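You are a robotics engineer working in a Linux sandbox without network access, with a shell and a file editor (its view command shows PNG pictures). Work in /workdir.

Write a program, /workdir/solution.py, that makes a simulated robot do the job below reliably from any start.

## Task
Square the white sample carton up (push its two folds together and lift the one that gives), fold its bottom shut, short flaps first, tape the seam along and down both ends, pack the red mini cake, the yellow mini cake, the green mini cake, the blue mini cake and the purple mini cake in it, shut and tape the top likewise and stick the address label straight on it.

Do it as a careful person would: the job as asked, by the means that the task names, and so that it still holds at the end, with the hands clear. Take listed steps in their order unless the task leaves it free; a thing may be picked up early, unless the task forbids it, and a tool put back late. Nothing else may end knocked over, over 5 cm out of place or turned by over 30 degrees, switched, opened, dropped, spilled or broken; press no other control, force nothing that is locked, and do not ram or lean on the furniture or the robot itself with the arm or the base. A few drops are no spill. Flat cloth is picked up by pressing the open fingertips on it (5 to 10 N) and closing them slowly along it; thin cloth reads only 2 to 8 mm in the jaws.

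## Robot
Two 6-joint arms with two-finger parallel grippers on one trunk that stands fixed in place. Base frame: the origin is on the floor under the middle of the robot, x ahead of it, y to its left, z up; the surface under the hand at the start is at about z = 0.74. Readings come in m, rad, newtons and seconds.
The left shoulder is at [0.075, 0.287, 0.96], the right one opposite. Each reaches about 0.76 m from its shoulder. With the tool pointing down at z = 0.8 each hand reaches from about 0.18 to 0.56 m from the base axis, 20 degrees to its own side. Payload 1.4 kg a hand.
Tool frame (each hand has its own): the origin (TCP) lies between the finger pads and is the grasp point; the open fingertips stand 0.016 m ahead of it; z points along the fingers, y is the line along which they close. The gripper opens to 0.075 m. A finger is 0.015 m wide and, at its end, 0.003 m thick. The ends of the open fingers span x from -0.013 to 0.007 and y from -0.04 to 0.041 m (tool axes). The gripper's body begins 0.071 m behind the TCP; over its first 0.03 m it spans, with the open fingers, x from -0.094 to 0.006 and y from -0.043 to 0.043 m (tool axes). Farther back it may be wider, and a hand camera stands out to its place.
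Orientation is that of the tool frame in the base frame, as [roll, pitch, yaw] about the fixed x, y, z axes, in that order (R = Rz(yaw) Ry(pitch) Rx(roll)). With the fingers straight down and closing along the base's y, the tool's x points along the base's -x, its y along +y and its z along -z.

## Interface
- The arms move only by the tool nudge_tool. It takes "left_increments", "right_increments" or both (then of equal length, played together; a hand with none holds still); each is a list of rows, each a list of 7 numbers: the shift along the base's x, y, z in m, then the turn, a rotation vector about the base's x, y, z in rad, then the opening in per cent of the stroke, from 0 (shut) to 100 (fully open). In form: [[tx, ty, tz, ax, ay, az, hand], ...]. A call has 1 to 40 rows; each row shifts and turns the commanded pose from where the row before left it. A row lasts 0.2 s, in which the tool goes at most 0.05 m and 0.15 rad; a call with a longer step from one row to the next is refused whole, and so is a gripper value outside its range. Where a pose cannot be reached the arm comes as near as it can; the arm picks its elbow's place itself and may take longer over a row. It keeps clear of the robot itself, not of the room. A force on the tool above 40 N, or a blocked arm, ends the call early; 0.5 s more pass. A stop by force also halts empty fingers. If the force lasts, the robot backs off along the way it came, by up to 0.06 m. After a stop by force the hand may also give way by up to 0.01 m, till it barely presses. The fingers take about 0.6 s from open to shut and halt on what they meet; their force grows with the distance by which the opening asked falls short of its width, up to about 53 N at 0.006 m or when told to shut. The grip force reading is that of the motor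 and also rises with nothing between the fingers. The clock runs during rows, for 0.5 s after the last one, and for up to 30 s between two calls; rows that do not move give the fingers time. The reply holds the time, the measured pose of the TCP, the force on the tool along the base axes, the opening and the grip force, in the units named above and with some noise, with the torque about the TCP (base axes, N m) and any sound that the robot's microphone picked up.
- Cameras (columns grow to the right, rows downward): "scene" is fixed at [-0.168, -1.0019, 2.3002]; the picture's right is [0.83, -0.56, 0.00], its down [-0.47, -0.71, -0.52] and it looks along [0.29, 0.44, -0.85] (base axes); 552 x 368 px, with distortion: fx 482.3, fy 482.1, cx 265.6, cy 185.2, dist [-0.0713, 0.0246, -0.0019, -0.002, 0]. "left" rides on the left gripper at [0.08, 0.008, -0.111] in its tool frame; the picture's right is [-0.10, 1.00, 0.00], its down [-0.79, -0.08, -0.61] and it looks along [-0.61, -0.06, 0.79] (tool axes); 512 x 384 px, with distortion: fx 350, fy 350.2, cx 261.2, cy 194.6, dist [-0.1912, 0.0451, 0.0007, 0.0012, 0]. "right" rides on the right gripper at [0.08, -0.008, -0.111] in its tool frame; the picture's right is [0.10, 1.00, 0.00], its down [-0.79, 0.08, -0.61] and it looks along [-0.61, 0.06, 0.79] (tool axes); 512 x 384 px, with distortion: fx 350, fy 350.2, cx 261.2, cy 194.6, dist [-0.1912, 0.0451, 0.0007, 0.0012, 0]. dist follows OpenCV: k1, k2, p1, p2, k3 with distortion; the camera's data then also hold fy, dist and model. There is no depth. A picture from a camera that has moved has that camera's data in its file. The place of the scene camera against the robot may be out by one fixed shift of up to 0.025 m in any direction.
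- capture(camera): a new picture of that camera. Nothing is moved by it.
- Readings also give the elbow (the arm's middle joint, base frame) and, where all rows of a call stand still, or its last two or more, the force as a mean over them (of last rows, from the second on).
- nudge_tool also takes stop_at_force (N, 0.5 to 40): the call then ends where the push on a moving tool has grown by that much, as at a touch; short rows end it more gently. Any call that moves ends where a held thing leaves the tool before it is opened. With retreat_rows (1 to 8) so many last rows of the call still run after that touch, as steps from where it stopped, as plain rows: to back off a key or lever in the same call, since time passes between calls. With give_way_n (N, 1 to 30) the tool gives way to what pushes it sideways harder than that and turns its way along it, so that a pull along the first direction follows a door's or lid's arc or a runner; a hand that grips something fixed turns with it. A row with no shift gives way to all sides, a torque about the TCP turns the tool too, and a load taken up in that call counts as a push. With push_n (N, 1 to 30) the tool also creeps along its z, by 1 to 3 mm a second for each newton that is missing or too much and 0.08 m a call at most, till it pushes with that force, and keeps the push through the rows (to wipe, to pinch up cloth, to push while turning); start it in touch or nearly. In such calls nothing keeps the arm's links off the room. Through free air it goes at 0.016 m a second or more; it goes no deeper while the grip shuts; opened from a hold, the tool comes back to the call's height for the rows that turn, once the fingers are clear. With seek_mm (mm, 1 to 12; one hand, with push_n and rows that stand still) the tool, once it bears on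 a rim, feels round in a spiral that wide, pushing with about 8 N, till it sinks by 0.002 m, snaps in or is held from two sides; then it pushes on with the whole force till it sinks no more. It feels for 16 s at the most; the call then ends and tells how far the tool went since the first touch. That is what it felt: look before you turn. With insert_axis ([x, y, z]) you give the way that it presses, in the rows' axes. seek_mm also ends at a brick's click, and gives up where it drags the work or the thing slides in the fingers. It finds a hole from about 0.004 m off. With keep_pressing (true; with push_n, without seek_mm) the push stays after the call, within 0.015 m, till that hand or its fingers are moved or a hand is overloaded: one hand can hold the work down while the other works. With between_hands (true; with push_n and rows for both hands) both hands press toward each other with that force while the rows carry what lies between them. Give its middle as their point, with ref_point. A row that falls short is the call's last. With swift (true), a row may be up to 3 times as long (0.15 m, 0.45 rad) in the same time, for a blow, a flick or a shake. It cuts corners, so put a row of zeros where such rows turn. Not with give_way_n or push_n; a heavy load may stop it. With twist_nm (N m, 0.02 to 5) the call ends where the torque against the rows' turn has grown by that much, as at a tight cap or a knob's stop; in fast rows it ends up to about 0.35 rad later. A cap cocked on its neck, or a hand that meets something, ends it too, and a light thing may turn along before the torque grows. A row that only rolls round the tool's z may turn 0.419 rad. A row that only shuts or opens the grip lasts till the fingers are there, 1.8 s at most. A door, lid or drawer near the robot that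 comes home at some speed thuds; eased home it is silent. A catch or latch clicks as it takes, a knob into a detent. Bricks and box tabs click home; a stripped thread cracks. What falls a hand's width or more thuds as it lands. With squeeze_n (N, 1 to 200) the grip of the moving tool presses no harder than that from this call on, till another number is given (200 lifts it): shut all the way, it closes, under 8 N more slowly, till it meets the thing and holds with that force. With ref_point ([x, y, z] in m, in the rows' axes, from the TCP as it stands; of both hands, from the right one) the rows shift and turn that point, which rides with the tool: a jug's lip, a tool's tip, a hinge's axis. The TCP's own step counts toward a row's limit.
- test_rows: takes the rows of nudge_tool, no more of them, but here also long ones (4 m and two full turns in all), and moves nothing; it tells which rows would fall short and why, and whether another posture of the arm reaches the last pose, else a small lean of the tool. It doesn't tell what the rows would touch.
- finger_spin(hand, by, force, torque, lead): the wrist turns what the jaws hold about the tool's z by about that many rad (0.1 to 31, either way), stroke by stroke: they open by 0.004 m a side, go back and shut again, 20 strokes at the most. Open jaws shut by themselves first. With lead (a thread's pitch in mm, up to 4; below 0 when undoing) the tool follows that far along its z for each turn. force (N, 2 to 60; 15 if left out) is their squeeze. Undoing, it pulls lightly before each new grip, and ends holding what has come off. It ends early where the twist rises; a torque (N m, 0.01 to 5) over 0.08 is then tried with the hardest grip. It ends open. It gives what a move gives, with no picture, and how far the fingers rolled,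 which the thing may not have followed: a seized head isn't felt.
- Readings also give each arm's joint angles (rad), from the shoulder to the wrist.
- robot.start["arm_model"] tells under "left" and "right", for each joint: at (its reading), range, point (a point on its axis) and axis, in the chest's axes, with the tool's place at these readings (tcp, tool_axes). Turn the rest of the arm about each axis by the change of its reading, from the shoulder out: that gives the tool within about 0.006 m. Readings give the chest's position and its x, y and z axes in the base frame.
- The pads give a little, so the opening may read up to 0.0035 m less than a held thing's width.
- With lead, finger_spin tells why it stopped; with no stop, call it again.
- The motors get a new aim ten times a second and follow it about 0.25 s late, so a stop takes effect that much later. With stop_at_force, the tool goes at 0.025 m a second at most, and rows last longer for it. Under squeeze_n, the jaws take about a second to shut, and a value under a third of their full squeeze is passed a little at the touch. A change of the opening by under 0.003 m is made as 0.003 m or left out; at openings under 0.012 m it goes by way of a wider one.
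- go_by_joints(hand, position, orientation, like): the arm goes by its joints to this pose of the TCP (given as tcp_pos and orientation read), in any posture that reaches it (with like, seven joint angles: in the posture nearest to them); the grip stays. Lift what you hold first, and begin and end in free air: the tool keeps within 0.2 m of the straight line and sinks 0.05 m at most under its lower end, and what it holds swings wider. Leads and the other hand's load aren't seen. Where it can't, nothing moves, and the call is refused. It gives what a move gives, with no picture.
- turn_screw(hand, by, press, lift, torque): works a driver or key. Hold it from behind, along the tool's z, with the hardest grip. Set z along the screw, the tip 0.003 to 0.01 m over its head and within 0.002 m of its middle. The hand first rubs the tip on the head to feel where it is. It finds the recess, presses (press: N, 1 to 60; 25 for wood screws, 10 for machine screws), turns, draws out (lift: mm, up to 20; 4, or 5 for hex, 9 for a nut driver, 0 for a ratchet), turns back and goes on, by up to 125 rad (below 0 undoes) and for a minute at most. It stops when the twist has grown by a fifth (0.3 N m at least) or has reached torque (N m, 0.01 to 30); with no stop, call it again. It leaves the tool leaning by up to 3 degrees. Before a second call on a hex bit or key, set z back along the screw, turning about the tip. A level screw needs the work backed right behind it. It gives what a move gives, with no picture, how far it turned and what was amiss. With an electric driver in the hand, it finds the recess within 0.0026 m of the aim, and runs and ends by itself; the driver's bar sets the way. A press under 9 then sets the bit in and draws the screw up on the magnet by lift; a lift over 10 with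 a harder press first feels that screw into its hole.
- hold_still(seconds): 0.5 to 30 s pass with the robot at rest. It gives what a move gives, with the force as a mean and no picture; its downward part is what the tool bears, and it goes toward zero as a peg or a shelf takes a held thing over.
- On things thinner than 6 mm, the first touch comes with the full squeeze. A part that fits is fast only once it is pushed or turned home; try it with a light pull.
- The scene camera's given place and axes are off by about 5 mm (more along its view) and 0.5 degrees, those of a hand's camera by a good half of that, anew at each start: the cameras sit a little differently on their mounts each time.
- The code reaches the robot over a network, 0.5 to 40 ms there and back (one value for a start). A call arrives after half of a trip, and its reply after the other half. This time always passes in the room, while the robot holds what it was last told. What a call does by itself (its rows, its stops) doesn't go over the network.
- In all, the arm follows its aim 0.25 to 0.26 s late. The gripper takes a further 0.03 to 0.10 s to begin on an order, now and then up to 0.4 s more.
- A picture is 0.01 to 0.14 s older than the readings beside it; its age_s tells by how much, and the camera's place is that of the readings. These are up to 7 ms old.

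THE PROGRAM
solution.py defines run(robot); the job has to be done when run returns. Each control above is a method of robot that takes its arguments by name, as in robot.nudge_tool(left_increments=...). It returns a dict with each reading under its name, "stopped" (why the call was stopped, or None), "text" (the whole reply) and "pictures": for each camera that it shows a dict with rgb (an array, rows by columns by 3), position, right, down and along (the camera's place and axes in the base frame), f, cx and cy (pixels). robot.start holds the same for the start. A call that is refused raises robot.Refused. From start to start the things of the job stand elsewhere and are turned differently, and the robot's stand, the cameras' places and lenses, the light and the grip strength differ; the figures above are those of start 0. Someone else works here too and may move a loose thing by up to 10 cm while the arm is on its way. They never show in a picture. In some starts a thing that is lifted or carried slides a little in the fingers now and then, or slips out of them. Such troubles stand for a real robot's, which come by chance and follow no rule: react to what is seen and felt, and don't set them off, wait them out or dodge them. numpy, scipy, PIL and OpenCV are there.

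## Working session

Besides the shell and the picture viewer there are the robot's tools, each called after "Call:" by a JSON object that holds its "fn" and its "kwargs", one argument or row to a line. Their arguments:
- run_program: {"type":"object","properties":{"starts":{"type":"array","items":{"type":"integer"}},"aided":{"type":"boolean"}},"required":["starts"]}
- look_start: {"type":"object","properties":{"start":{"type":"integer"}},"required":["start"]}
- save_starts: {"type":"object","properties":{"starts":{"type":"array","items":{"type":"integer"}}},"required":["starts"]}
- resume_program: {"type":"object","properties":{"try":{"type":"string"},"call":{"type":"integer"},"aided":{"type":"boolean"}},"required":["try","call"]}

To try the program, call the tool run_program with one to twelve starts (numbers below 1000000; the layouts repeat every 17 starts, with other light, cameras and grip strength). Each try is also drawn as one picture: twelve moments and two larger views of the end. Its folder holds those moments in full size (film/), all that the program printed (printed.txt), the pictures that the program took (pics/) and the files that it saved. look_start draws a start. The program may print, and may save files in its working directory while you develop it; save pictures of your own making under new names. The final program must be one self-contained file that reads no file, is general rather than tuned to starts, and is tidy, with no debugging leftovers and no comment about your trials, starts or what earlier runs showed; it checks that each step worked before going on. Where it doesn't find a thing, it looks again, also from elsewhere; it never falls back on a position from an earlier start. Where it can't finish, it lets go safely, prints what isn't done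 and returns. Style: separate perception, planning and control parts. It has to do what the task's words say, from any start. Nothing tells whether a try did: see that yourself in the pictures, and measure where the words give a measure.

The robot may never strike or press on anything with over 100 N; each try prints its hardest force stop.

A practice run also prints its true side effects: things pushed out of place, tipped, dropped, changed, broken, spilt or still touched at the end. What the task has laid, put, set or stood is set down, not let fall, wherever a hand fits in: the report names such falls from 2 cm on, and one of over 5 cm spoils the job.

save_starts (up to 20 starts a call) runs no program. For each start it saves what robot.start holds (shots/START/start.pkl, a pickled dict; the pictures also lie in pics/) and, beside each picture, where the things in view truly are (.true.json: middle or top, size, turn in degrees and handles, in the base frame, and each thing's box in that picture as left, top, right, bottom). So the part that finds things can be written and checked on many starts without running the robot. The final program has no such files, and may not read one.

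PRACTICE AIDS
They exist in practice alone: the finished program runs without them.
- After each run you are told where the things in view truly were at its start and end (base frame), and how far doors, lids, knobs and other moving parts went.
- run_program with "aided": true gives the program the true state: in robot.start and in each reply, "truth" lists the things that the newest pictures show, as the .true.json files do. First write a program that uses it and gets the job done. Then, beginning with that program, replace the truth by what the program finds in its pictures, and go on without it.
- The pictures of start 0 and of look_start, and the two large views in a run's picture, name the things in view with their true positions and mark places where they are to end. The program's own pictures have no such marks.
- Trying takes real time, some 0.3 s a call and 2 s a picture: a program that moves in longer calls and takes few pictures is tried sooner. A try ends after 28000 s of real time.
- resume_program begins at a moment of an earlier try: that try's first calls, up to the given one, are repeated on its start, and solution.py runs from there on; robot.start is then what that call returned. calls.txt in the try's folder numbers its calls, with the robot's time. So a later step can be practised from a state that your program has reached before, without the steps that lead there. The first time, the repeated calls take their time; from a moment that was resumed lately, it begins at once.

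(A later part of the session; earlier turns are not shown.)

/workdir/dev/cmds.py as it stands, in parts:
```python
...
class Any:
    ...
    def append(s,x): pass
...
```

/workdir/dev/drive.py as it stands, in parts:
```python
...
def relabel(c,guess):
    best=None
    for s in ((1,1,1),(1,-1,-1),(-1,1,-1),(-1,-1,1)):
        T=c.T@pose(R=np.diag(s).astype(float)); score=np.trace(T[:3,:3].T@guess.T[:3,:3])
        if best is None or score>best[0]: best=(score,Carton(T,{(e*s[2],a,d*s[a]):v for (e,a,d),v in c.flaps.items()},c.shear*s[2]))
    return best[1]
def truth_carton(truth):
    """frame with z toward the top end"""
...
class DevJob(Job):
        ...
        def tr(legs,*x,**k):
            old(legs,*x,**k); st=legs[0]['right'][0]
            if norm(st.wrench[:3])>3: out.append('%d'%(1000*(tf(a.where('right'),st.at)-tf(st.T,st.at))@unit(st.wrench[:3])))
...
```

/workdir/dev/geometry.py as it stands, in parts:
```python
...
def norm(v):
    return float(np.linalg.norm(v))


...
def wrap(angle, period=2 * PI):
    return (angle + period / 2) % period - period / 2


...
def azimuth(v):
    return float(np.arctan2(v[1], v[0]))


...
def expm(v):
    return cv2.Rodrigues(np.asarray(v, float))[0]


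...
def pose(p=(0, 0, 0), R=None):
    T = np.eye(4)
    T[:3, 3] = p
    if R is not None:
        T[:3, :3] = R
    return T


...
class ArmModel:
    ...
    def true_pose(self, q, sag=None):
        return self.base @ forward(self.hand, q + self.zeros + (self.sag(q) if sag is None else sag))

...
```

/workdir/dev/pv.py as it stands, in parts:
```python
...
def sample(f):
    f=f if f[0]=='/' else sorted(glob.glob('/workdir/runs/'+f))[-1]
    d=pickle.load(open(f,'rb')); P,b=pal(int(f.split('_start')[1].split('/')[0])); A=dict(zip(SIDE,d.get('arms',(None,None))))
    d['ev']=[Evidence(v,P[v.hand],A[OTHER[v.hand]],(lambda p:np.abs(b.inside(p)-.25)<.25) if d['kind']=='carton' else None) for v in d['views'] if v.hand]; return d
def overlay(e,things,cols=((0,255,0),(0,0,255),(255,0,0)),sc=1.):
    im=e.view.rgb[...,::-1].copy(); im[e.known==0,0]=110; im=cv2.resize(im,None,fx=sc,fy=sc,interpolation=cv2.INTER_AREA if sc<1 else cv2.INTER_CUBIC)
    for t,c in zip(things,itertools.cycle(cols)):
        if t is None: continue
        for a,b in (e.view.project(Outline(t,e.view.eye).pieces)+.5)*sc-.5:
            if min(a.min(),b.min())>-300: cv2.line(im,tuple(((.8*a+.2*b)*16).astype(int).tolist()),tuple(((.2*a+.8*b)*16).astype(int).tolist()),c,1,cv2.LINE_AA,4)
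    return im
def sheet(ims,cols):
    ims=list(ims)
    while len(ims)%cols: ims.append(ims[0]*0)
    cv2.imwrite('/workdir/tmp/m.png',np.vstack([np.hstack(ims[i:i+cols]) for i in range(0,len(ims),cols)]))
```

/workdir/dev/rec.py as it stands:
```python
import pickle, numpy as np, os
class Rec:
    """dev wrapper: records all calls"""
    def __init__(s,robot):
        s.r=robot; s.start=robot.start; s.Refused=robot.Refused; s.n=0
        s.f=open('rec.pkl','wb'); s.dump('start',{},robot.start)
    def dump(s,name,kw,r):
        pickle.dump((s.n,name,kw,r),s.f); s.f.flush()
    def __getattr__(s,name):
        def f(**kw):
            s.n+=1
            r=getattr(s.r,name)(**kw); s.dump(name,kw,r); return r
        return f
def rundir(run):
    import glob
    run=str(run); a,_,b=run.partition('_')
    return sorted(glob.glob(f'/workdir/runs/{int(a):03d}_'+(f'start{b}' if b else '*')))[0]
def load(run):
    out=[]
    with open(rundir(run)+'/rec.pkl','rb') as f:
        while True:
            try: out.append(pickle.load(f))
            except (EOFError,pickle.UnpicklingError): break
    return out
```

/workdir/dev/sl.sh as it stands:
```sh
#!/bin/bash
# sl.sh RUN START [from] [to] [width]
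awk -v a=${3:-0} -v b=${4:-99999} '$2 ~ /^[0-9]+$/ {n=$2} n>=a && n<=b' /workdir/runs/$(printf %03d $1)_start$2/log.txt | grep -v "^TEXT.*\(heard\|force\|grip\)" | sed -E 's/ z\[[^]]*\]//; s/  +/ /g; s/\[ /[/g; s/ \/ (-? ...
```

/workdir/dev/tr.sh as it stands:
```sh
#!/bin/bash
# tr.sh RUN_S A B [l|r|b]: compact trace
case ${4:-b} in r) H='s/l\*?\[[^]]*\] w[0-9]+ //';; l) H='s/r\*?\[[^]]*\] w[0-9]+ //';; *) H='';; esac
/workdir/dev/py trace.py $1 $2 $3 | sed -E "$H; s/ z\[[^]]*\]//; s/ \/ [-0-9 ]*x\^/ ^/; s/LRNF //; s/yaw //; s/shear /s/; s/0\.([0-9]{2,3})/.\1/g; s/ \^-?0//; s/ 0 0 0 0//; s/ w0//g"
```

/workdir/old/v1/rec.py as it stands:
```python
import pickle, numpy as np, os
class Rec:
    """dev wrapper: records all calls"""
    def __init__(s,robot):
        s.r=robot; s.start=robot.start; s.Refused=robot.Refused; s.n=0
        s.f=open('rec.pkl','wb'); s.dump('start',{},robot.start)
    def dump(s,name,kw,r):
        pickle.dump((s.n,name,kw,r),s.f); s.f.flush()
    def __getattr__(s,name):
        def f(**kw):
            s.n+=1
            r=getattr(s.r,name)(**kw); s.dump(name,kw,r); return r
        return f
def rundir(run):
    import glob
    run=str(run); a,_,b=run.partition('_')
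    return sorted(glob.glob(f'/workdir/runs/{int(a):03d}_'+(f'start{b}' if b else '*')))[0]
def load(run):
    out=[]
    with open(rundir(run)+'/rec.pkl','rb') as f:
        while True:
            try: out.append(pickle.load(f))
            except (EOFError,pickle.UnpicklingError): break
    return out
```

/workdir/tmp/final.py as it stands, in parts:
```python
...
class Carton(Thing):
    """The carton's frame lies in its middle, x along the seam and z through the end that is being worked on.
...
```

```bash
cd /workdir/dev
./sl.sh 73 143 | grep -v "^LIFT\|^THING\|^STAYS\| pack \|fold_\|crease\|spread\|DONE"; echo; ./sl.sh 73 148 | grep -v "^LIFT\|^THING\|^STAYS\| pack "
```

```text
MISFIT .28
FOUND gun [.59 -.58] [-1 8 0.0] carton [.47 -.28] [1 3 0.3] feeder [.65 .08] [-5 2 0.0] red [.51 .27] [-5 -0 0.0] yellow [.69 -.13] [-5 3 0.0] green [.53 .01] [-4 2 0.0] blue [.45 .11] [-4 1 0.0] purple [.41 0.2 ] [-4 -1
73 drag [.42 -.259 .747] -88.5 s86.7 0 0 0 0 off 10 -2 1.5
77 make_room [.421 -.261 .745] -88.1 s88.0 0 0 0 0 off 1 -2 0.4
99 lean_over [.418 -.172 .828] -89.2 s-1.3 2 0 -2 0 off -0 2 -1.1
110 stand_up [.436 -.211 .877] -70.4 s12.0 -2 6 -2 10 off -14 9 -0.4 ERR 2 -1 0.4 sh1.8 fl -2 7 -2 2
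234 hold_long_flaps [.447 -.217 .877] -55.6 s1.3 90 90 90 90 off 1 0 0.4
250rip 251rip 256rip 257rip 258rip, rip 262rip 263rip, rip 264rip 265rip 270rip 271rip 273rip 275snap 
290 tape [.447 -.219 .877] -55.9 s1.3 90 90 90 90 off -0 -2 -0.4 like .77
BEYOND 2 1 3 4 4 5 6 6 5 4 3 2 3 3 4 3
TAPE 1.00 .048 .048 True
301 drag [.399 -.262 .877] -64.7 s1.3 90 90 90 90 off 19 8 5.3 like .80
318 lay_down [.512 -.212 .828] -75.0 s-2.7 0 4 6 -2 off -46 -25 -10.3
329 stand_up [.424 -.234 .792] -70.8 s-1.3 0 4 2 8 off -26 -14 -0.8
INSIDE 368 2 -1 -1.1 like .69
INSIDE 408 1 -1 0.0 like .66
INSIDE 433 1 -1 -0.8 like .68
INSIDE 475 2 -2 0.0 like .67
INSIDE 517 0 1 0.0 like .72
625 slide_to [.453 -.22 .792] -53.4 s-1.3 98 92 54 50 off 3 0 -0.4 like .85 ERR -1 1 0.3 sh-0.3 fl 10 2 2 1
632 hold_long_flaps [.451 -.216 .792] -53.0 s-1.3 90 90 90 90 off -2 4 0.4 ERR -3 5 0.7 sh-0.3 fl 0 0 -0 0
649rip 650rip 655rip 656rip 657rip 662snap 669rip 670rip 672rip 674snap 
689 tape [.454 -.22 .792] -53.4 s-1.3 90 90 90 90 off 3 -4 -0.4
BEYOND 0 0 1 1 1 2 3 3 3 2 3 3 4 4 4 4
TAPE .33 .048 .015 False
TROUBLE 689 the tape does not run along the seam and down both ends < close:293 confirm:21
RECOVER 690
704 recover [.454 -.22 .792] -53.4 s-1.3 90 90 90 90 off 0 0 0.0 like .89
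TAPE .33 .048 .015 False
711 hold_long_flaps [.452 -.217 .792] -53.0 s-1.3 90 90 90 90 off -2 3 0.4 like .81
727rip 728rip 733rip 734rip 735rip, rip 739rip 740rip, rip 741rip 742rip 747rip 748rip 750rip 752snap 
767 tape [.454 -.22 .792] -53.4 s-1.3 90 90 90 90 off 2 -3 -0.4 like .75
BEYOND 1 2 2 4 3 4 5 5 5 3 1 1 1 1 1 2
TAPE 1.00 .048 .048 True
774 stick_label [.452 -.22 .792] -53.4 s-1.3 90 90 90 90 off -2 0 0.0 like .74
790 lay_label [.452 -.219 .792] -53.0 s-1.3 90 90 90 90 off 0 1 0.4 like .76
812 stick_label [.455 -.222 .792] -53.8 s-1.3 90 90 90 90 off 3 -3 -0.8 like .80

MISFIT .28
FOUND gun [.45 -.74] [10 8 0.3] carton [.45 -0.4 ] [10 4 0.7] feeder [.63 -.07] [4 6 1.2] red [.44 .05] [3 2 0.0] yellow [.37 -.04] [4 3 0.0] green [.36 -.12] [6 4 0.0] blue [.52 .07] [2 3 0.0] purple [.46 -.15] [4 6 0.0
DONE 51 survey t=41 real=100 cpu=37
102 drag [.365 -.323 .745] -96.9 s88.0 0 0 0 0 off 10 -8 3.1 ERR 8 3 0.6 sh0.0 fl 0 0 0 0
106 make_room [.366 -.323 .745] -97.3 s88.0 0 0 0 0 off 1 0 -0.4 ERR 9 3 0.2 sh0.0 fl 0 0 0 0
128 lean_over [.375 -.237 .828] -96.9 s-1.3 0 0 -2 2 off -2 0 0.4 ERR 5 1 0.2 sh-0.4 fl 0 0 -2 2
139 stand_up [.41 -.22 .877] -67.7 s5.3 0 0 -4 6 off -30 0 2.3 ERR 4 6 0.7 sh1.6 fl 0 0 -4 5
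DONE 139 upend t=222 real=386 cpu=55
170 spread [.444 -.219 .877] -58.6 s0.0 2 0 -29 -21 off 4 1 0.4
188 fold_alone [.442 -.214 .877] -57.9 s2.7 0 58 -31 -17 off -2 5 0.8 ERR 5 4 1.0 sh0.5 fl 0 1 -3 5
TEXT 198 stopped in row 2 (right hand): the held thing left the tool; the commanded pose is now the measured one
207 crease [.443 -.214 .877] -59.0 s2.7 0 100 -31 -19 off 1 -0 -1.1 ERR 5 5 1.2 sh0.4 fl 0 1 -3 3
237 fold_far_flap [.441 -.222 .877] -58.2 s2.7 87 92 -31 54 off -2 -8 0.8 like .86 ERR 6 5 0.8 sh0.4 fl 1 3 -3 3
255 fold_alone [.448 -.22 .877] -60.5 s0.0 87 90 52 48 off 7 2 -2.3 like .88
267 slide_to [.44 -.222 .877] -54.9 s-1.3 100 98 52 48 off 0 -2 -1.9 like .89 ERR 2 3 -0.5 sh-1.2 fl 13 10 1 1
276 hold_long_flaps [.439 -.218 .877] -55.3 s-1.3 90 90 90 90 off -1 4 -0.4 ERR 1 7 -0.9 sh-1.3 fl 0 0 1 -0
291rip 292rip 297rip 298rip 299rip 303rip, rip 304rip 305rip 
BEYOND 0 1 3 7 6 8 10 10 9 8 33
TROUBLE 311 the tape gun has lost touch with the carton < close:292 tape:79 tape:323 run:311 confirm:21
RECOVER 312
314snap 
332 recover [.444 -.222 .877] -54.5 s-1.3 90 90 90 90 off 5 -4 0.8 like .81
TAPE .99 .015 .015 False
348 hold_long_flaps [.443 -.22 .877] -54.1 s-1.3 90 90 90 90 off -1 2 0.4 like .83
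364rip 365rip 370rip 371rip 372rip 376rip 377rip, rip 378rip 379rip 384rip 385rip 387rip 389snap 
404 tape [.443 -.22 .877] -54.1 s-1.3 90 90 90 90 off -0 0 0.0 like .79
BEYOND 3 3 3 5 7 7 9 9 9 7 4 4 4 4 4 3
TAPE 1.00 .048 .048 True
DONE 407 bottom t=688 real=1462 cpu=91
415 drag [.357 -.282 .877] -87.9 s-1.3 90 90 90 90 off 2 -12 6.1 like .77 ERR 5 3 -1.3 sh-1.3 fl 0 0 0 -0
432 lay_down [.321 -.276 .877] -89.4 s-1.3 90 90 90 90 off -211 -0 -1.2 like .73 ERR 3 5 -1.8 sh-1.3 fl 0 0 0 -0
TROUBLE 432 the carton has not tipped over < turn_over:172 lay_down:162 confirm:21
RECOVER 433
447 recover [.32 -.278 .877] -89.0 s-1.3 90 90 90 90 off -1 -2 0.4 like .73
460 lay_down [.472 -.272 .829] -89.8 s0.0 0 -2 0 6 off -23 3 -0.8 ERR 6 5 0.8 sh0.0 fl -0 -2 -1 5
471 stand_up [.412 -.224 .792] -70.0 s0.0 4 -2 0 6 off -28 -4 0.0 like .89 ERR 2 7 0.4 sh0.0 fl 4 -2 -1 1
483 spread [.444 -.222 .792] -59.0 s0.0 0 6 -29 -27 off 4 -2 0.0 ERR 2 5 0.5 sh0.0 fl -0 6 -1 1
DONE 483 turn t=850 real=1747 cpu=120
INSIDE 494 8 17 13.0 like .72
DONE 507 red t=898 real=1828 cpu=125
INSIDE 519 1 3 -0.4 like .64
INSIDE 536 3 2 0.4 like .91
DONE 536 yellow t=947 real=1912 cpu=130
INSIDE 549 1 14 -5.0 like .70
DONE 563 green t=990 real=1986 cpu=136
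INSIDE 593 22 27 -31.7 like .65
DONE 607 blue t=1059 real=2099 cpu=141
INSIDE 635 0 3 -0.4 like .67
DONE 650 purple t=1127 real=2217 cpu=148
669 fold_alone [.432 -.225 .792] -57.5 s0.0 0 58 -25 -27 off -1 -2 2.7 like .85 ERR 5 -0 0.4 sh0.0 fl 0 2 3 1
686 crease [.433 -.228 .792] -57.5 s0.0 -2 88 -29 -27 off 1 -3 0.0 like .82 ERR 6 2 1.3 sh0.0 fl -2 2 -1 1
717 fold_far_flap [.434 -.234 .792] -56.7 s1.3 89 90 -29 52 off 1 -6 0.8 like .80 ERR 5 2 0.5 sh1.3 fl 2 2 -2 1
735 fold_alone [.436 -.236 .792] -62.8 s0.0 89 90 52 50 off 2 -2 -6.1 like .85 ERR 5 5 0.6 sh0.0 fl 2 3 1 3
747 slide_to [.443 -.222 .792] -53.0 s0.0 91 92 50 50 off 3 -2 -0.0 like .86
757 hold_long_flaps [.442 -.219 .792] -53.4 s0.0 90 90 90 90 off -1 3 -0.4 ERR 3 6 0.4 sh0.0 fl 0 0 0 -0
772rip 773rip 774rip 778rip 779rip 780rip 784rip 785rip, rip 786rip 792rip 793rip 795rip 797snap 
812 tape [.444 -.223 .792] -53.8 s0.0 90 90 90 90 off 2 -4 -0.4 like .75 ERR 5 2 0.0 sh0.0 fl 0 0 -0 -0
BEYOND 1 1 3 5 4 6 7 8 8 6 6 5 5 5 4 5
TAPE 1.00 .048 .048 True
DONE 815 top t=1426 real=2975 cpu=171
819 stick_label [.445 -.223 .792] -53.0 s0.0 90 90 90 90 off 1 -0 0.8 like .73 ERR 6 2 0.8 sh0.0 fl 0 0 -0 -0
836 lay_label [.442 -.23 .792] -50.7 s0.0 90 90 90 90 off -3 -7 2.3 like .77 ERR 5 4 1.7 sh0.0 fl 0 0 -0 -0
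858 stick_label [.442 -.23 .792] -52.6 s0.0 90 90 90 90 off 0 0 -1.9 like .76 ERR 5 4 -0.2 sh0.0 fl 0 0 -0 -0
TROUBLE 858 the label does not show on the carton < stick_label:437 confirm:21
RECOVER 859
873 recover [.442 -.231 .792] -51.1 s0.0 90 90 90 90 off -0 -1 1.5 like .73 ERR 5 3 1.3 sh0.0 fl 0 0 -0 -0
877 stick_label [.443 -.231 .792] -51.9 s0.0 90 90 90 90 off 1 0 -0.8 like .75 ERR 6 3 0.6 sh0.0 fl 0 0 -0 -0
894 lay_label [.442 -.246 .792] -50.3 s0.0 90 90 90 90 off -1 -15 1.5 like .74 ERR 4 1 2.1 sh0.0 fl 0 0 -0 -0
916 stick_label [.444 -.244 .792] -51.9 s0.0 90 90 90 90 off 2 2 -1.5 like .75 ERR 6 3 0.6 sh0.0 fl 0 0 -0 -0
TROUBLE 916 the label does not show on the carton < stick_label:437 confirm:21
RECOVER 917
931 recover [.444 -.244 .792] -51.5 s0.0 90 90 90 90 off -0 0 0.4 like .76 ERR 6 3 1.0 sh0.0 fl 0 0 -0 -0
935 stick_label [.444 -.244 .792] -51.9 s0.0 90 90 90 90 off 0 0 -0.4 like .76 ERR 6 3 0.6 sh0.0 fl 0 0 -0 -0
952 lay_label [.439 -.26 .792] -46.5 s0.0 90 90 90 90 off -5 -16 5.3 like .73 ERR 6 5 0.5 sh0.0 fl 0 0 -0 -0
957 lay_label [.438 -.262 .792] -46.1 s0.0 90 90 90 90 off -1 -2 0.4 like .73 ERR 5 3 0.9 sh0.0 fl 0 0 -0 -0
979 stick_label [.438 -.262 .792] -46.1 s0.0 90 90 90 90 off 0 0 0.0 like .72 ERR 5 3 0.9 sh0.0 fl 0 0 -0 -0
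TROUBLE 979 the label does not show on the carton < stick_label:437 confirm:21
RECOVER 980
994 recover [.44 -.261 .792] -45.7 s0.0 90 90 90 90 off 2 1 0.4 like .73 ERR 7 4 1.3 sh0.0 fl 0 0 -0 -0
998 stick_label [.441 -.259 .792] -46.1 s0.0 90 90 90 90 off 1 2 -0.4 like .73 ERR 8 6 0.9 sh0.0 fl 0 0 -0 -0
1015 lay_label [.44 -.273 .792] -46.9 s0.0 90 90 90 90 off -1 -14 -0.8 like .75 ERR 6 4 0.2 sh0.0 fl 0 0 -0 -0
1037 stick_label [.439 -.273 .792] -46.1 s0.0 90 90 90 90 off -1 0 0.8 like .73 ERR 5 4 1.0 sh0.0 fl 0 0 -0 -0
TROUBLE 1037 the label does not show on the carton < stick_label:437 confirm:21
RECOVER 1038
1052 recover [.441 -.274 .792] -46.1 s0.0 90 90 90 90 off 2 -1 -0.0 like .72 ERR 7 3 1.0 sh0.0 fl 0 0 -0 -0
1056 stick_label [.441 -.275 .792] -46.5 s0.0 90 90 90 90 off 0 -1 -0.4 like .73 ERR 7 2 0.6 sh0.0 fl 0 0 -0 -0
1073 lay_label [.436 -.279 .792] -43.8 s0.0 90 90 90 90 off -5 -4 2.7 like .74 ERR 6 3 0.6 sh0.0 fl 0 0 -0 -0
1095 stick_label [.436 -.278 .792] -43.8 s0.0 90 90 90 90 off 0 1 0.0 like .83 ERR 6 4 0.6 sh0.0 fl 0 0 0 0
DONE 1095 label t=1884 real=3716 cpu=185
```

View /workdir/runs/073_start148/film.png

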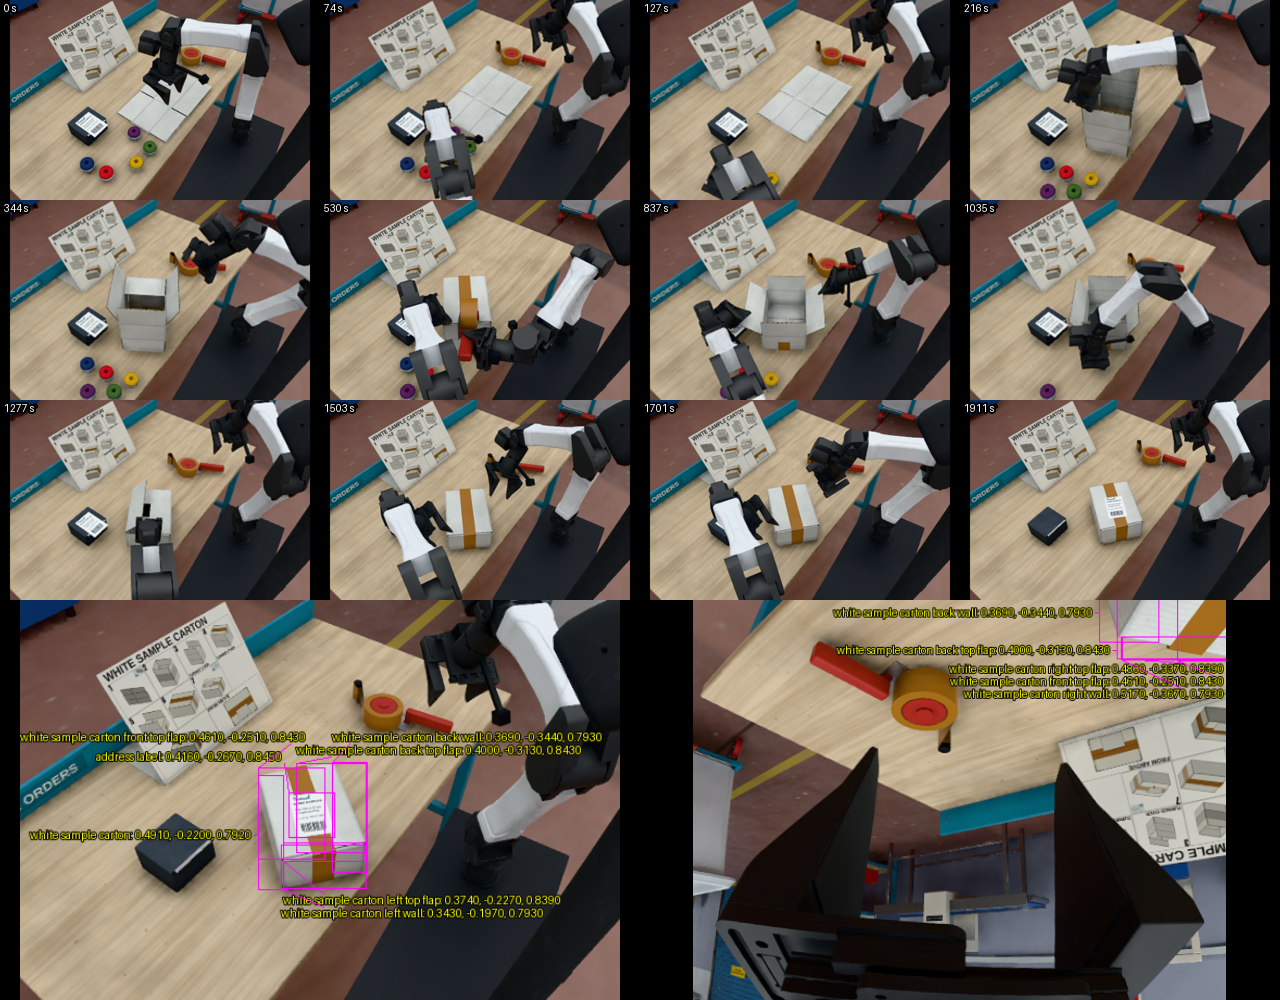

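```bash
cd /workdir/dev; export OMP_NUM_THREADS=1 OPENBLAS_NUM_THREADS=1; ./tr.sh 73_148 819 836 l | cut -c1-200; ./tr.sh 73_148 1058 1070 l | cut -c1-200; cat gtrace.py; ./py gtrace.py 73_148 286 314; ./py gtrace.py 73_143 642 676
```

```text
820 l[374 -44 980] w75 [.439 -.225 .792] -53.8 s0.0 90 90 90 90
821 l*[527 36 901] w75 [.439 -.225 .792] -53.8 s0.0 90 90 90 90
822 l[527 36 901] w75 [.439 -.225 .792] -53.8 s0.0 90 90 90 90
824 l*[549 -62 854] w34 [.435 -.231 .792] -53.1 s0.0 90 90 90 90
825 l*[577 -77 853] w34 [.44 -.241 .792] -54.2 s0.0 90 90 90 90
826 l*[578 -78 851] w34 [.44 -.241 .792] -54.2 s0.0 90 90 90 90
827 l*[579 -78 847] w34 [.44 -.241 .792] -54.1 s0.0 90 90 90 90
828 l*[582 -80 845] w33 [.445 -.243 .794] -54.1 s0.0 90 90 90 90
829 l*[582 -80 843] [.444 -.244 .792] -54.2 s0.0 90 90 90 90
830 l*[542 -62 850] [.437 -.234 .792] -52.4 s0.0 90 90 90 90
831 l*[513 -60 944] [.437 -.234 .792] -52.4 s0.0 90 90 90 90
832 l*[418 -183 947] [.437 -.234 .792] -52.4 s0.0 90 90 90 90
833 l[418 -183 947] [.437 -.234 .792] -52.4 s0.0 90 90 90 90
834 l[418 -183 947] [.437 -.234 .792] -52.4 s0.0 90 90 90 90
1058 l*[528 7 923] w75 [.434 -.277 .792] -47.1 s0.0 90 90 90 90
1059 l[528 7 923] w75 [.434 -.277 .792] -47.1 s0.0 90 90 90 90
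1061 l*[535 -66 815] w35 [.43 -.281 .792] -44.5 s0.0 90 90 90 90
1062 l*[569 -71 812] w35 [.43 -.282 .792] -44.4 s0.0 90 90 90 90
1063 l*[568 -65 808] w35 [.43 -.282 .792] -44.4 s0.0 90 90 90 90
1064 l*[566 -61 804] w35 [.43 -.282 .792] -44.4 s0.0 90 90 90 90
1065 l*[565 -60 802] w35 [.43 -.282 .792] -44.4 s0.0 90 90 90 90
1066 l*[568 -61 819] [.43 -.282 .792] -44.4 s0.0 90 90 90 90
1067 l*[543 -67 850] [.43 -.282 .792] -44.4 s0.0 90 90 90 90
1068 l*[513 -66 940] [.43 -.282 .792] -44.4 s0.0 90 90 90 90
1069 l*[409 -242 949] [.43 -.282 .792] -44.4 s0.0 90 90 90 90
1070 l[409 -242 949] [.43 -.282 .792] -44.4 s0.0 90 90 90 90
"""python gtrace.py RUN_START a b : roller in the carton's frame"""
from drive import *
from rec import load, rundir
run,a,b=sys.argv[1],int(sys.argv[2]),int(sys.argv[3])
d=pickle.load(open(sorted(glob.glob(rundir(run)+'/ck_*.pkl'))[-1],'rb')); M=d['arms']['model']; m=M['right']; m.load=(Gun.MASS,tf(inv(TAPING_GRIP),Gun.CENTRE)); tr={}
for n,name,kw,r in load(run):
    now={t['name'].replace('white sample ','').replace('carton ',''):t for t in r.get('truth',[])}; tr.update(now)
    if not a<=n<=b or name!='nudge_tool' or 'right_increments' not in kw: continue
    c=relabel(truth_carton({**{k:t for k,t in tr.items() if k=='left wall' and not any(f in now for f in('left wall','right wall'))},**now})[0],Carton(pose(R=rz(-1))))
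    G=inv(c.T)@m.true_pose(np.delete(r['right_joint angles'],2))@inv(TAPING_GRIP); f=lambda v:' '.join('%d'%round(x) for x in v)
    print(n,'roller',f(1000*(G[:3,3]-vec(0,0,TOP))),'e %d'%(np.arctan2(-G[2,0],G[0,0])/DEG),'lean %d'%(np.arcsin(G[2,2])/DEG),'F',f(c.T[:3,:3].T@r['right_contact_force']),
      'true-est',f(1000*(tf(inv(c.T),now['red tape gun']['centre'])-tf(G,Gun.MIDDLE))) if 'red tape gun' in now else '',r.get('heard') or '')
286 roller 436 -151 -122 e 0 lean 88 F 2 0 -7 true-est -4 -10 -1 
287 roller 165 2 -38 e 120 lean 0 F 0 -1 -2 true-est 0 -4 5 
288 roller 165 2 -38 e 120 lean 0 F -3 -1 -4 true-est 0 -4 5 
289 roller 144 1 -54 e 120 lean 0 F 11 4 -3 true-est 1 -5 5 
290 roller 135 2 -51 e 120 lean 0 F 9 3 -3 true-est 2 -4 5 
291 roller 130 3 -47 e 120 lean 0 F 13 3 -5 true-est 4 -5 4 rip
292 roller 129 2 -30 e 120 lean 0 F 3 0 -8 true-est 6 -5 4 rip
293 roller 128 4 -9 e 115 lean 0 F 8 1 -4 true-est 6 -5 4 
294 roller 132 2 -9 e 110 lean 0 F -2 -1 -5 true-est 2 -4 5 
295 roller 127 2 11 e 106 lean 0 F -1 0 -6 true-est 2 -3 5 
296 roller 109 0 14 e 102 lean 0 F 6 3 -2 true-est 3 -2 5 
297 roller 108 -3 6 e 97 lean 1 F 5 1 5 true-est 2 -2 7 rip
298 roller 71 3 5 e 92 lean 1 F 5 2 7 true-est 3 -1 8 rip
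299 roller 29 3 4 e 86 lean 1 F 4 1 8 true-est 4 0 9 rip
303 roller -25 3 2 e 81 lean 1 F 3 1 7 true-est 3 1 10 rip, rip
304 roller -70 5 1 e 76 lean 2 F 3 2 7 true-est 3 1 11 rip
305 roller -103 7 3 e 66 lean 1 F 1 1 5 true-est 4 2 10 rip
306 roller -114 8 4 e 56 lean 1 F 1 0 4 true-est 3 1 8 
307 roller -125 13 5 e 46 lean 0 F -1 1 -2 true-est 2 1 9 
308 roller -146 12 11 e 41 lean 0 F 0 0 -3 true-est 1 2 8 
309 roller -146 11 -1 e 36 lean 0 F -1 0 -1 true-est 1 1 8 
310 roller -139 7 -10 e 36 lean 0 F 0 1 -3 true-est 0 1 7 
311 roller -100 -18 6 e 25 lean 1 F 0 -1 -2 true-est 0 0 7 
313 roller -98 -18 6 e 26 lean 1 F -1 0 -5 true-est 1 0 8 
314 roller 295 -6 68 e 138 lean 49 F 1 0 -2 true-est -1 -2 0 snap
642 roller 402 -25 -82 e 2 lean 89 F -4 0 0 true-est 4 -2 5 
643 roller 404 -25 -80 e 1 lean 89 F 3 2 -1 true-est 1 -1 4 
644 roller 404 -23 -37 e 3 lean 88 F -2 0 -7 true-est 0 -3 3 
645 roller 164 3 -39 e 120 lean 0 F 1 -1 -1 true-est -1 -1 3 
646 roller 165 4 -39 e 120 lean 0 F 0 -1 -3 true-est -1 0 3 
647 roller 142 1 -58 e 120 lean 0 F 8 2 -5 true-est 0 -1 2 
648 roller 135 1 -51 e 120 lean 0 F 11 4 -5 true-est 1 -1 2 
649 roller 131 1 -46 e 120 lean 0 F 12 2 -5 true-est 3 -1 2 rip
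650 roller 131 1 -30 e 120 lean 0 F 7 0 -7 true-est 3 -2 1 rip
651 roller 130 5 -9 e 115 lean 0 F 12 3 -5 true-est 4 -1 1 
652 roller 132 4 -11 e 110 lean 0 F 7 3 -6 true-est 1 0 1 
653 roller 129 3 15 e 105 lean 0 F 7 2 -3 true-est 0 1 1 
654 roller 106 0 13 e 102 lean 0 F 6 3 -4 true-est 1 1 1 
655 roller 106 -1 10 e 97 lean 0 F 6 3 4 true-est 0 1 2 rip
656 roller 79 1 10 e 90 lean 0 F 4 1 7 true-est 2 2 4 rip
657 roller 28 2 9 e 85 lean 0 F 1 -1 6 true-est 2 4 4 rip
661 roller -24 -1 8 e 80 lean 0 F 3 2 6 true-est 3 4 4 
662 roller -70 -2 8 e 75 lean 0 F 3 1 7 true-est 3 6 4 snap
663 roller -105 -1 8 e 65 lean 0 F 1 0 5 true-est 3 6 4 
664 roller -118 1 9 e 55 lean 0 F 0 1 4 true-est 5 6 3 
665 roller -127 4 10 e 46 lean 0 F 2 -2 -2 true-est 3 6 2 
666 roller -152 2 9 e 41 lean 0 F 0 0 -3 true-est 2 6 1 
667 roller -147 0 -4 e 36 lean 0 F 2 -1 0 true-est 3 6 1 
668 roller -141 -3 -14 e 31 lean 0 F 0 0 -1 true-est 4 6 2 
669 roller -137 -5 -13 e 30 lean 0 F -4 0 -2 true-est 2 6 1 rip
670 roller -137 -3 -26 e 29 lean 0 F -5 -1 0 true-est 2 6 2 rip
671 roller -136 -2 -38 e 29 lean 0 F -5 -1 1 true-est 0 6 2 
672 roller -137 -2 -46 e 29 lean 0 F -5 -1 0 true-est 1 6 2 rip
673 roller -137 1 -48 e 41 lean 0 F -6 2 -7 true-est 0 6 1 
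674 roller -136 0 -45 e 49 lean 0 F -6 3 -6 true-est 0 6 1 snap
675 roller -165 -3 -50 e 42 lean 0 F 5 -5 -2 true-est 4 6 1 
```

```bash
cd /workdir/dev; export OMP_NUM_THREADS=1 OPENBLAS_NUM_THREADS=1; ./tr.sh 73_143 648 668 b | cut -c1-200; ./py gtrace.py 73_143 724 745; cat > /tmp/v1.py <<'E'
from pv import *
ims=[]
for f in ('073_start143/see_689_carton*','073_start143/see_767_carton*'):
    s=sample(f); ims+=[overlay(e,[]) for e in s['ev']]
sheet(ims,2)
E
./py /tmp/v1.py
```

```text
648 l*[407 -155 839] w75 r*[627 -413 937] w22 [.454 -.221 .792] -53.6 s-1.0 90 90 90 90
649 l*[410 -156 841] w75 r*[624 -410 942] w22 [.454 -.221 .792] -53.6 s-1.0 90 90 90 90 rip
650 l*[410 -156 841] w75 r*[624 -409 958] w22 [.454 -.221 .792] -53.6 s-1.0 90 90 90 90 rip
651 l*[410 -156 841] w75 r*[618 -397 989] w22 [.454 -.221 .792] -53.6 s-1.0 90 90 90 90
652 l*[407 -155 839] w75 r*[610 -388 997] w22 [.454 -.221 .792] -53.6 s-1.0 90 90 90 90
653 l*[408 -154 838] w75 r*[599 -375 1030] w22 [.454 -.221 .792] -53.6 s-1.0 90 90 90 90
654 l*[407 -156 839] w75 r*[579 -350 1032] w22 [.454 -.221 .792] -53.6 s-1.0 90 90 90 90
655 l*[407 -155 838] w75 r*[571 -337 1035] w22 [.454 -.221 .792] -53.6 s-1.0 90 90 90 90 rip
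656 l*[407 -155 839] w75 r*[542 -298 1040] w22 [.454 -.221 .792] -53.6 s-1.0 90 90 90 90 rip
657 l*[407 -155 839] w75 r*[502 -243 1043] w22 [.454 -.221 .792] -53.6 s-1.0 90 90 90 90 rip
658 l*[407 -157 867] w75 r[502 -243 1043] w22 [.454 -.221 .792] -53.6 s-1.0 90 90 90 90
659 l*[443 -126 883] r[502 -243 1043] w22 [.454 -.221 .792] -53.7 s-1.0 90 90 90 90
660 l*[438 -120 839] r[502 -243 1042] w22 [.454 -.221 .792] -53.6 s-1.0 90 90 90 90
661 l*[438 -120 838] r*[460 -188 1043] w22 [.454 -.221 .792] -53.6 s-1.0 90 90 90 90
662 l*[438 -120 838] r*[423 -139 1042] w22 [.454 -.221 .792] -53.6 s-1.0 90 90 90 90 snap
663 l*[438 -120 838] r*[384 -86 1038] w22 [.454 -.221 .792] -53.6 s-1.0 90 90 90 90
664 l*[439 -120 840] r*[358 -50 1027] w22 [.454 -.221 .792] -53.6 s-1.0 90 90 90 90
665 l*[438 -119 839] r*[337 -20 1012] w22 [.454 -.221 .792] -53.6 s-1.0 90 90 90 90
666 l*[438 -120 839] r*[312 6 1004] w22 [.454 -.221 .792] -53.6 s-1.0 90 90 90 90
667 l*[439 -120 840] r*[306 13 979] w22 [.454 -.221 .792] -53.6 s-1.0 90 90 90 90
668 l*[438 -119 839] r*[301 17 956] w22 [.454 -.221 .792] -53.6 s-1.0 90 90 90 90
724 roller 168 5 -38 e 119 lean 0 F 0 0 -4 true-est 0 -3 4 
725 roller 142 1 -57 e 120 lean 0 F 8 3 -5 true-est 1 -2 4 
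726 roller 135 1 -53 e 120 lean 0 F 8 1 -5 true-est 1 -1 4 
727 roller 130 2 -50 e 121 lean 0 F 3 0 -6 true-est 3 -3 4 rip
728 roller 129 2 -29 e 120 lean 0 F 5 1 -7 true-est 4 -3 2 rip
729 roller 129 3 -9 e 115 lean 0 F 16 3 -5 true-est 4 -3 1 
730 roller 132 3 -11 e 110 lean 0 F 12 4 -4 true-est 1 -1 4 
731 roller 133 5 17 e 105 lean 0 F 6 2 -4 true-est 1 -1 3 
732 roller 107 -1 11 e 102 lean 0 F 7 3 -2 true-est 1 0 3 
733 roller 107 -1 8 e 97 lean 0 F 6 2 5 true-est 1 0 4 rip
734 roller 76 1 7 e 91 lean 0 F 4 1 6 true-est 2 0 6 rip
735 roller 29 0 8 e 85 lean 0 F 4 2 7 true-est 2 2 5 rip, rip
739 roller -26 1 7 e 81 lean 0 F 4 3 8 true-est 2 4 5 rip
740 roller -69 0 7 e 76 lean 0 F 2 1 6 true-est 3 3 5 rip, rip
741 roller -104 -1 7 e 66 lean 0 F 1 0 6 true-est 3 4 5 rip
742 roller -112 -1 8 e 55 lean 0 F 3 0 5 true-est 3 4 3 rip
743 roller -126 7 8 e 46 lean 0 F 1 0 -1 true-est 2 4 3 
744 roller -147 0 8 e 41 lean 0 F 1 0 -6 true-est 4 5 -2 
745 roller -145 1 -1 e 37 lean 0 F 0 0 1 true-est 5 5 -1 
```

View /workdir/tmp/m.png

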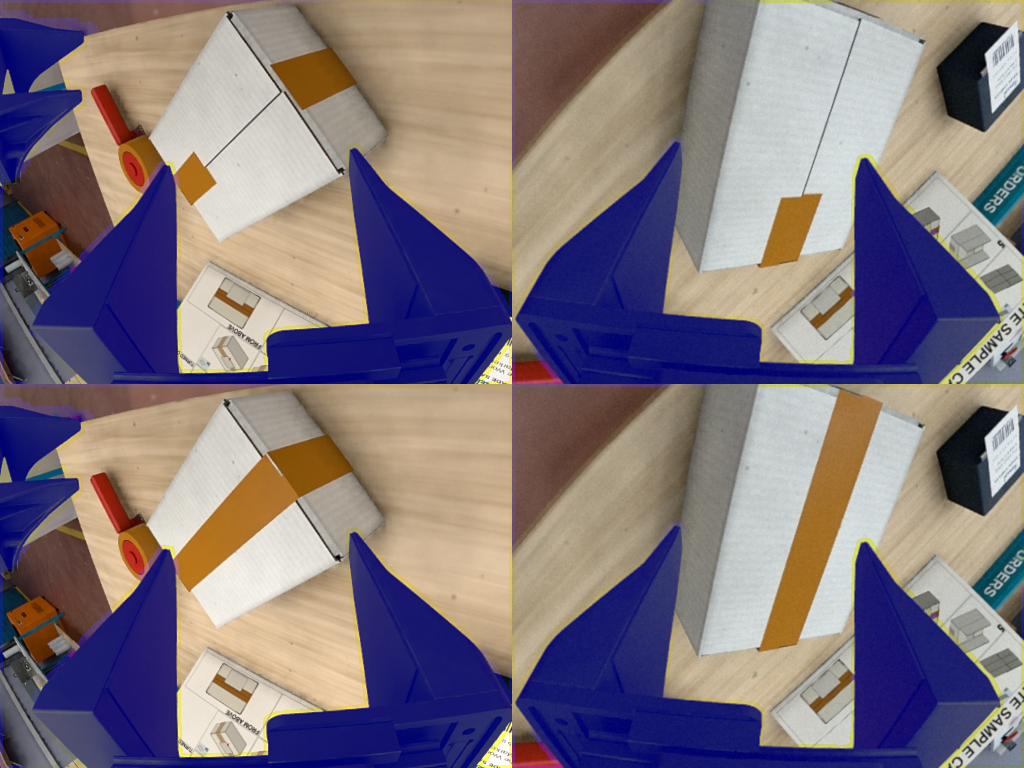

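```bash
cd /workdir/dev; export OMP_NUM_THREADS=1 OPENBLAS_NUM_THREADS=1; cat > /tmp/g1.py <<'E'
from drive import *
from rec import load, rundir
for n,name,kw,r in load('73_143'):
    if n in (643,661,739):
        for t in r.get('truth',[]):
            if 'gun' in t['name']: print(n,t)
E
./py /tmp/g1.py; sed -n '/^class Gun/,/^class /p' things.py
```

```text
643 {'name': 'red tape gun', 'centre': [0.524, -0.58, 0.769], 'size': [0.307, 0.125, 0.058], 'yaw': 25.0, 'tilt': 0, 'foot_top_z': [0.74, 0.798], 'handles': [[0.447, -0.636, 0.769]]}
661 {'name': 'red tape gun', 'centre': [0.461, -0.222, 1.005], 'size': [0.307, 0.125, 0.058], 'yaw': -33.0, 'tilt': 94, 'foot_top_z': [0.841, 1.17], 'handles': [[0.436, -0.198, 1.094]]}
739 {'name': 'red tape gun', 'centre': [0.462, -0.221, 1.004], 'size': [0.307, 0.125, 0.058], 'yaw': -51.0, 'tilt': 91, 'foot_top_z': [0.842, 1.167], 'handles': [[0.442, -0.195, 1.094]]}
class Gun(Thing):
    """The tape gun's frame lies in its roller, x from the handle to the roller, y toward the roll and z along the roller."""
    MASS, CENTRE, MIDDLE = 0.42, vec(-0.125, 0.045, 0), vec(-0.1415, 0.0505, 0)
    ROLLER, HALF_WIDTH, SIZE, THICKNESS = 0.012, 0.029, 0.16, 0.012
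    BALLS = np.vstack([balls((0, 0, -0.015), (0, 0, 0.015), 0.015, 2), balls((-0.03, 0.012, 0), (-0.055, 0.015, 0), 0.027, 2),
                       [np.r_[vec(-0.1045, 0.059, 0) + 0.031 * heading(a), 0.029] for a in np.arange(8) * PI / 4],
                       balls((-0.15, 0.005, -0.011), (-0.15, 0.09, -0.011), 0.018, 3), balls((-0.17, 0.032, 0), (-0.283, 0.032, 0), 0.017, 5)])

    @classmethod
    def lying_at(cls, place, yaw):
        return cls(on_table(place, yaw, cls.HALF_WIDTH) @ pose(-cls.MIDDLE))

    def points(self):
        return tf(self.T, [(x, y, z) for z in (-0.025, 0.025) for x, y in (
            (0.012, 0), (-0.02, 0.04), (-0.06, -0.005), (-0.06, 0.09), (-0.1045, 0.113), (-0.15, 0.095), (-0.15, 0), (-0.22, 0.032), (-0.295, 0.032))])

    def blocks(self):
        return [Block(self.T, (-0.158, -0.05), (0.0, 0.113), (-0.029, 0.029)), Block(self.T, (-0.06, 0.012), (-0.012, 0.04), (-0.029, 0.029)),
                Block(self.T, (-0.295, -0.15), (0.021, 0.043), (-0.029, 0.017))]

    def solids(self):
        axle = self.T @ pose((-0.1045, 0.059, 0))
        return [Block(self.T, (-0.293, -0.166), (0.023, 0.043), (-0.016, 0.016), "red"),
                Drum(axle, 0.036, (0.02, 0.0235), "red"), Drum(axle, 0.054, (-0.025, 0.023), "brown")]


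class Cake(Thing):
```

```bash
cd /workdir/dev; export OMP_NUM_THREADS=1 OPENBLAS_NUM_THREADS=1; cat > glean.py <<'E'
"""glean.py RUN_S... : true lateral offset (mm) / lean (deg) / height error of the roller in each tape pass"""
from drive import *
from rec import load, rundir
from scipy.optimize import least_squares
H=vec(-.2352,.032,0)
for run in sys.argv[1:]:
    d=pickle.load(open(sorted(glob.glob(rundir(run)+'/ck_*.pkl'))[-1],'rb')); m=d['arms']['model']['right']; m.load=(Gun.MASS,tf(inv(TAPING_GRIP),Gun.CENTRE)); tr={}; out=[]; last=0
    for n,name,kw,r in load(run):
        now={t['name'].replace('white sample ','').replace('carton ',''):t for t in r.get('truth',[])}; tr.update(now)
        g=now.get('red tape gun')
        if name!='nudge_tool' or 'right_increments' not in kw or 'left_increments' not in kw or not g or abs(g['tilt']-90)>15: continue
        c=relabel(truth_carton({**{k:t for k,t in tr.items() if k=='left wall' and not any(f in now for f in('left wall','right wall'))},**now})[0],Carton(pose(R=rz(-1))))
        G=m.true_pose(np.delete(r['right_joint angles'],2))@inv(TAPING_GRIP)
        def res(x):
            T=G@pose(Gun.MIDDLE+x[:3],expm(x[3:]))@pose(-Gun.MIDDLE)
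            return np.r_[(tf(T,Gun.MIDDLE)-g['centre'])/.0004,(tf(T,H)-g['handles'][0])/.0004,(np.arccos(T[2,2])/DEG-g['tilt'])/.3,
                wrap(azimuth(T[:3,0])/DEG-g['yaw'],180)*min(1,norm(T[:2,0])*1.5)/.4,x[3:]/DEG/3]
        x=least_squares(res,np.zeros(6),x_scale=.01).x; T=inv(c.T)@G@pose(Gun.MIDDLE+x[:3],expm(x[3:]))@pose(-Gun.MIDDLE); E=inv(c.T)@G
        if n>last+12: out.append([n]); 
        last=n; out[-1].append('%d/%.0f/%d%s'%(round(T[1,3]*1000),np.arcsin(T[2,2])/DEG if abs(T[2,0])>.7 else np.arcsin(T[0,2])/DEG,round((T-E)[2,3]*1000),'*'*('rip' in str(r.get('heard')))))
    for o in out: print(run,o[0],*[o[1+k] for k in (3,4,9,10,11,12,13,14,20,21,23) if 1+k<len(o)],sep='\t')
E
ls ../runs | tail -14; ./py glean.py $(ls ../runs | tail -14 | sed -E 's/^0//; s/_start/_/') 2>&1 | expand -t 10
```

```text
067_start30
067_start31
068_start16
068_start21
069_start104
069_start110
070_start120
070_start124
071_start120
071_start124
072_start136
072_start146
073_start143
073_start148
68_16     408       -3/-1/0*  -1/-1/0*  -4/0/4*   -2/-0/4*  1/-0/5*   3/-1/6*   5/-1/5*   0/-0/3*
68_21     422       7/-1/4*   6/-1/3*   2/-0/6*   4/-0/8*   5/-0/7*   4/0/8*    4/-0/8*   0/-0/5*
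69_104    345       2/-1/1*   4/-1/0*   2/0/3*    6/-1/4*   5/-1/5*   4/-0/5*   7/-1/6*   8/-1/4*   -3/1/-2*  2/0/0*    3/0/0*
69_110    451       -3/-1/3*  -4/-1/3*  -6/-0/7*  -1/0/8*   0/0/9*    4/0/10*   4/-0/11*  5/0/9*    -3/-1/3*  0/-1/4*   2/-2/3
69_110    827       0/-1/4*   -2/-1/2*  -4/0/7*   0/-0/8*   2/0/10*   0/1/10*   3/1/11*   6/0/9*    -3/0/3*   -4/1/3*   0/0/1*
Traceback (most recent call last):
  File "/workdir/dev/glean.py", line 7, in <module>
    d=pickle.load(open(sorted(glob.glob(rundir(run)+'/ck_*.pkl'))[-1],'rb')); m=d['arms']['model']['right']; m.load=(Gun.MASS,tf(inv(TAPING_GRIP),Gun.CENTRE)); tr={}; out=[]; last=0
                       ~~~~~~~~~~~~~~~~~~~~~~~~~~~~~~~~~~~~~~~~~~^^^^
IndexError: list index out of range
```

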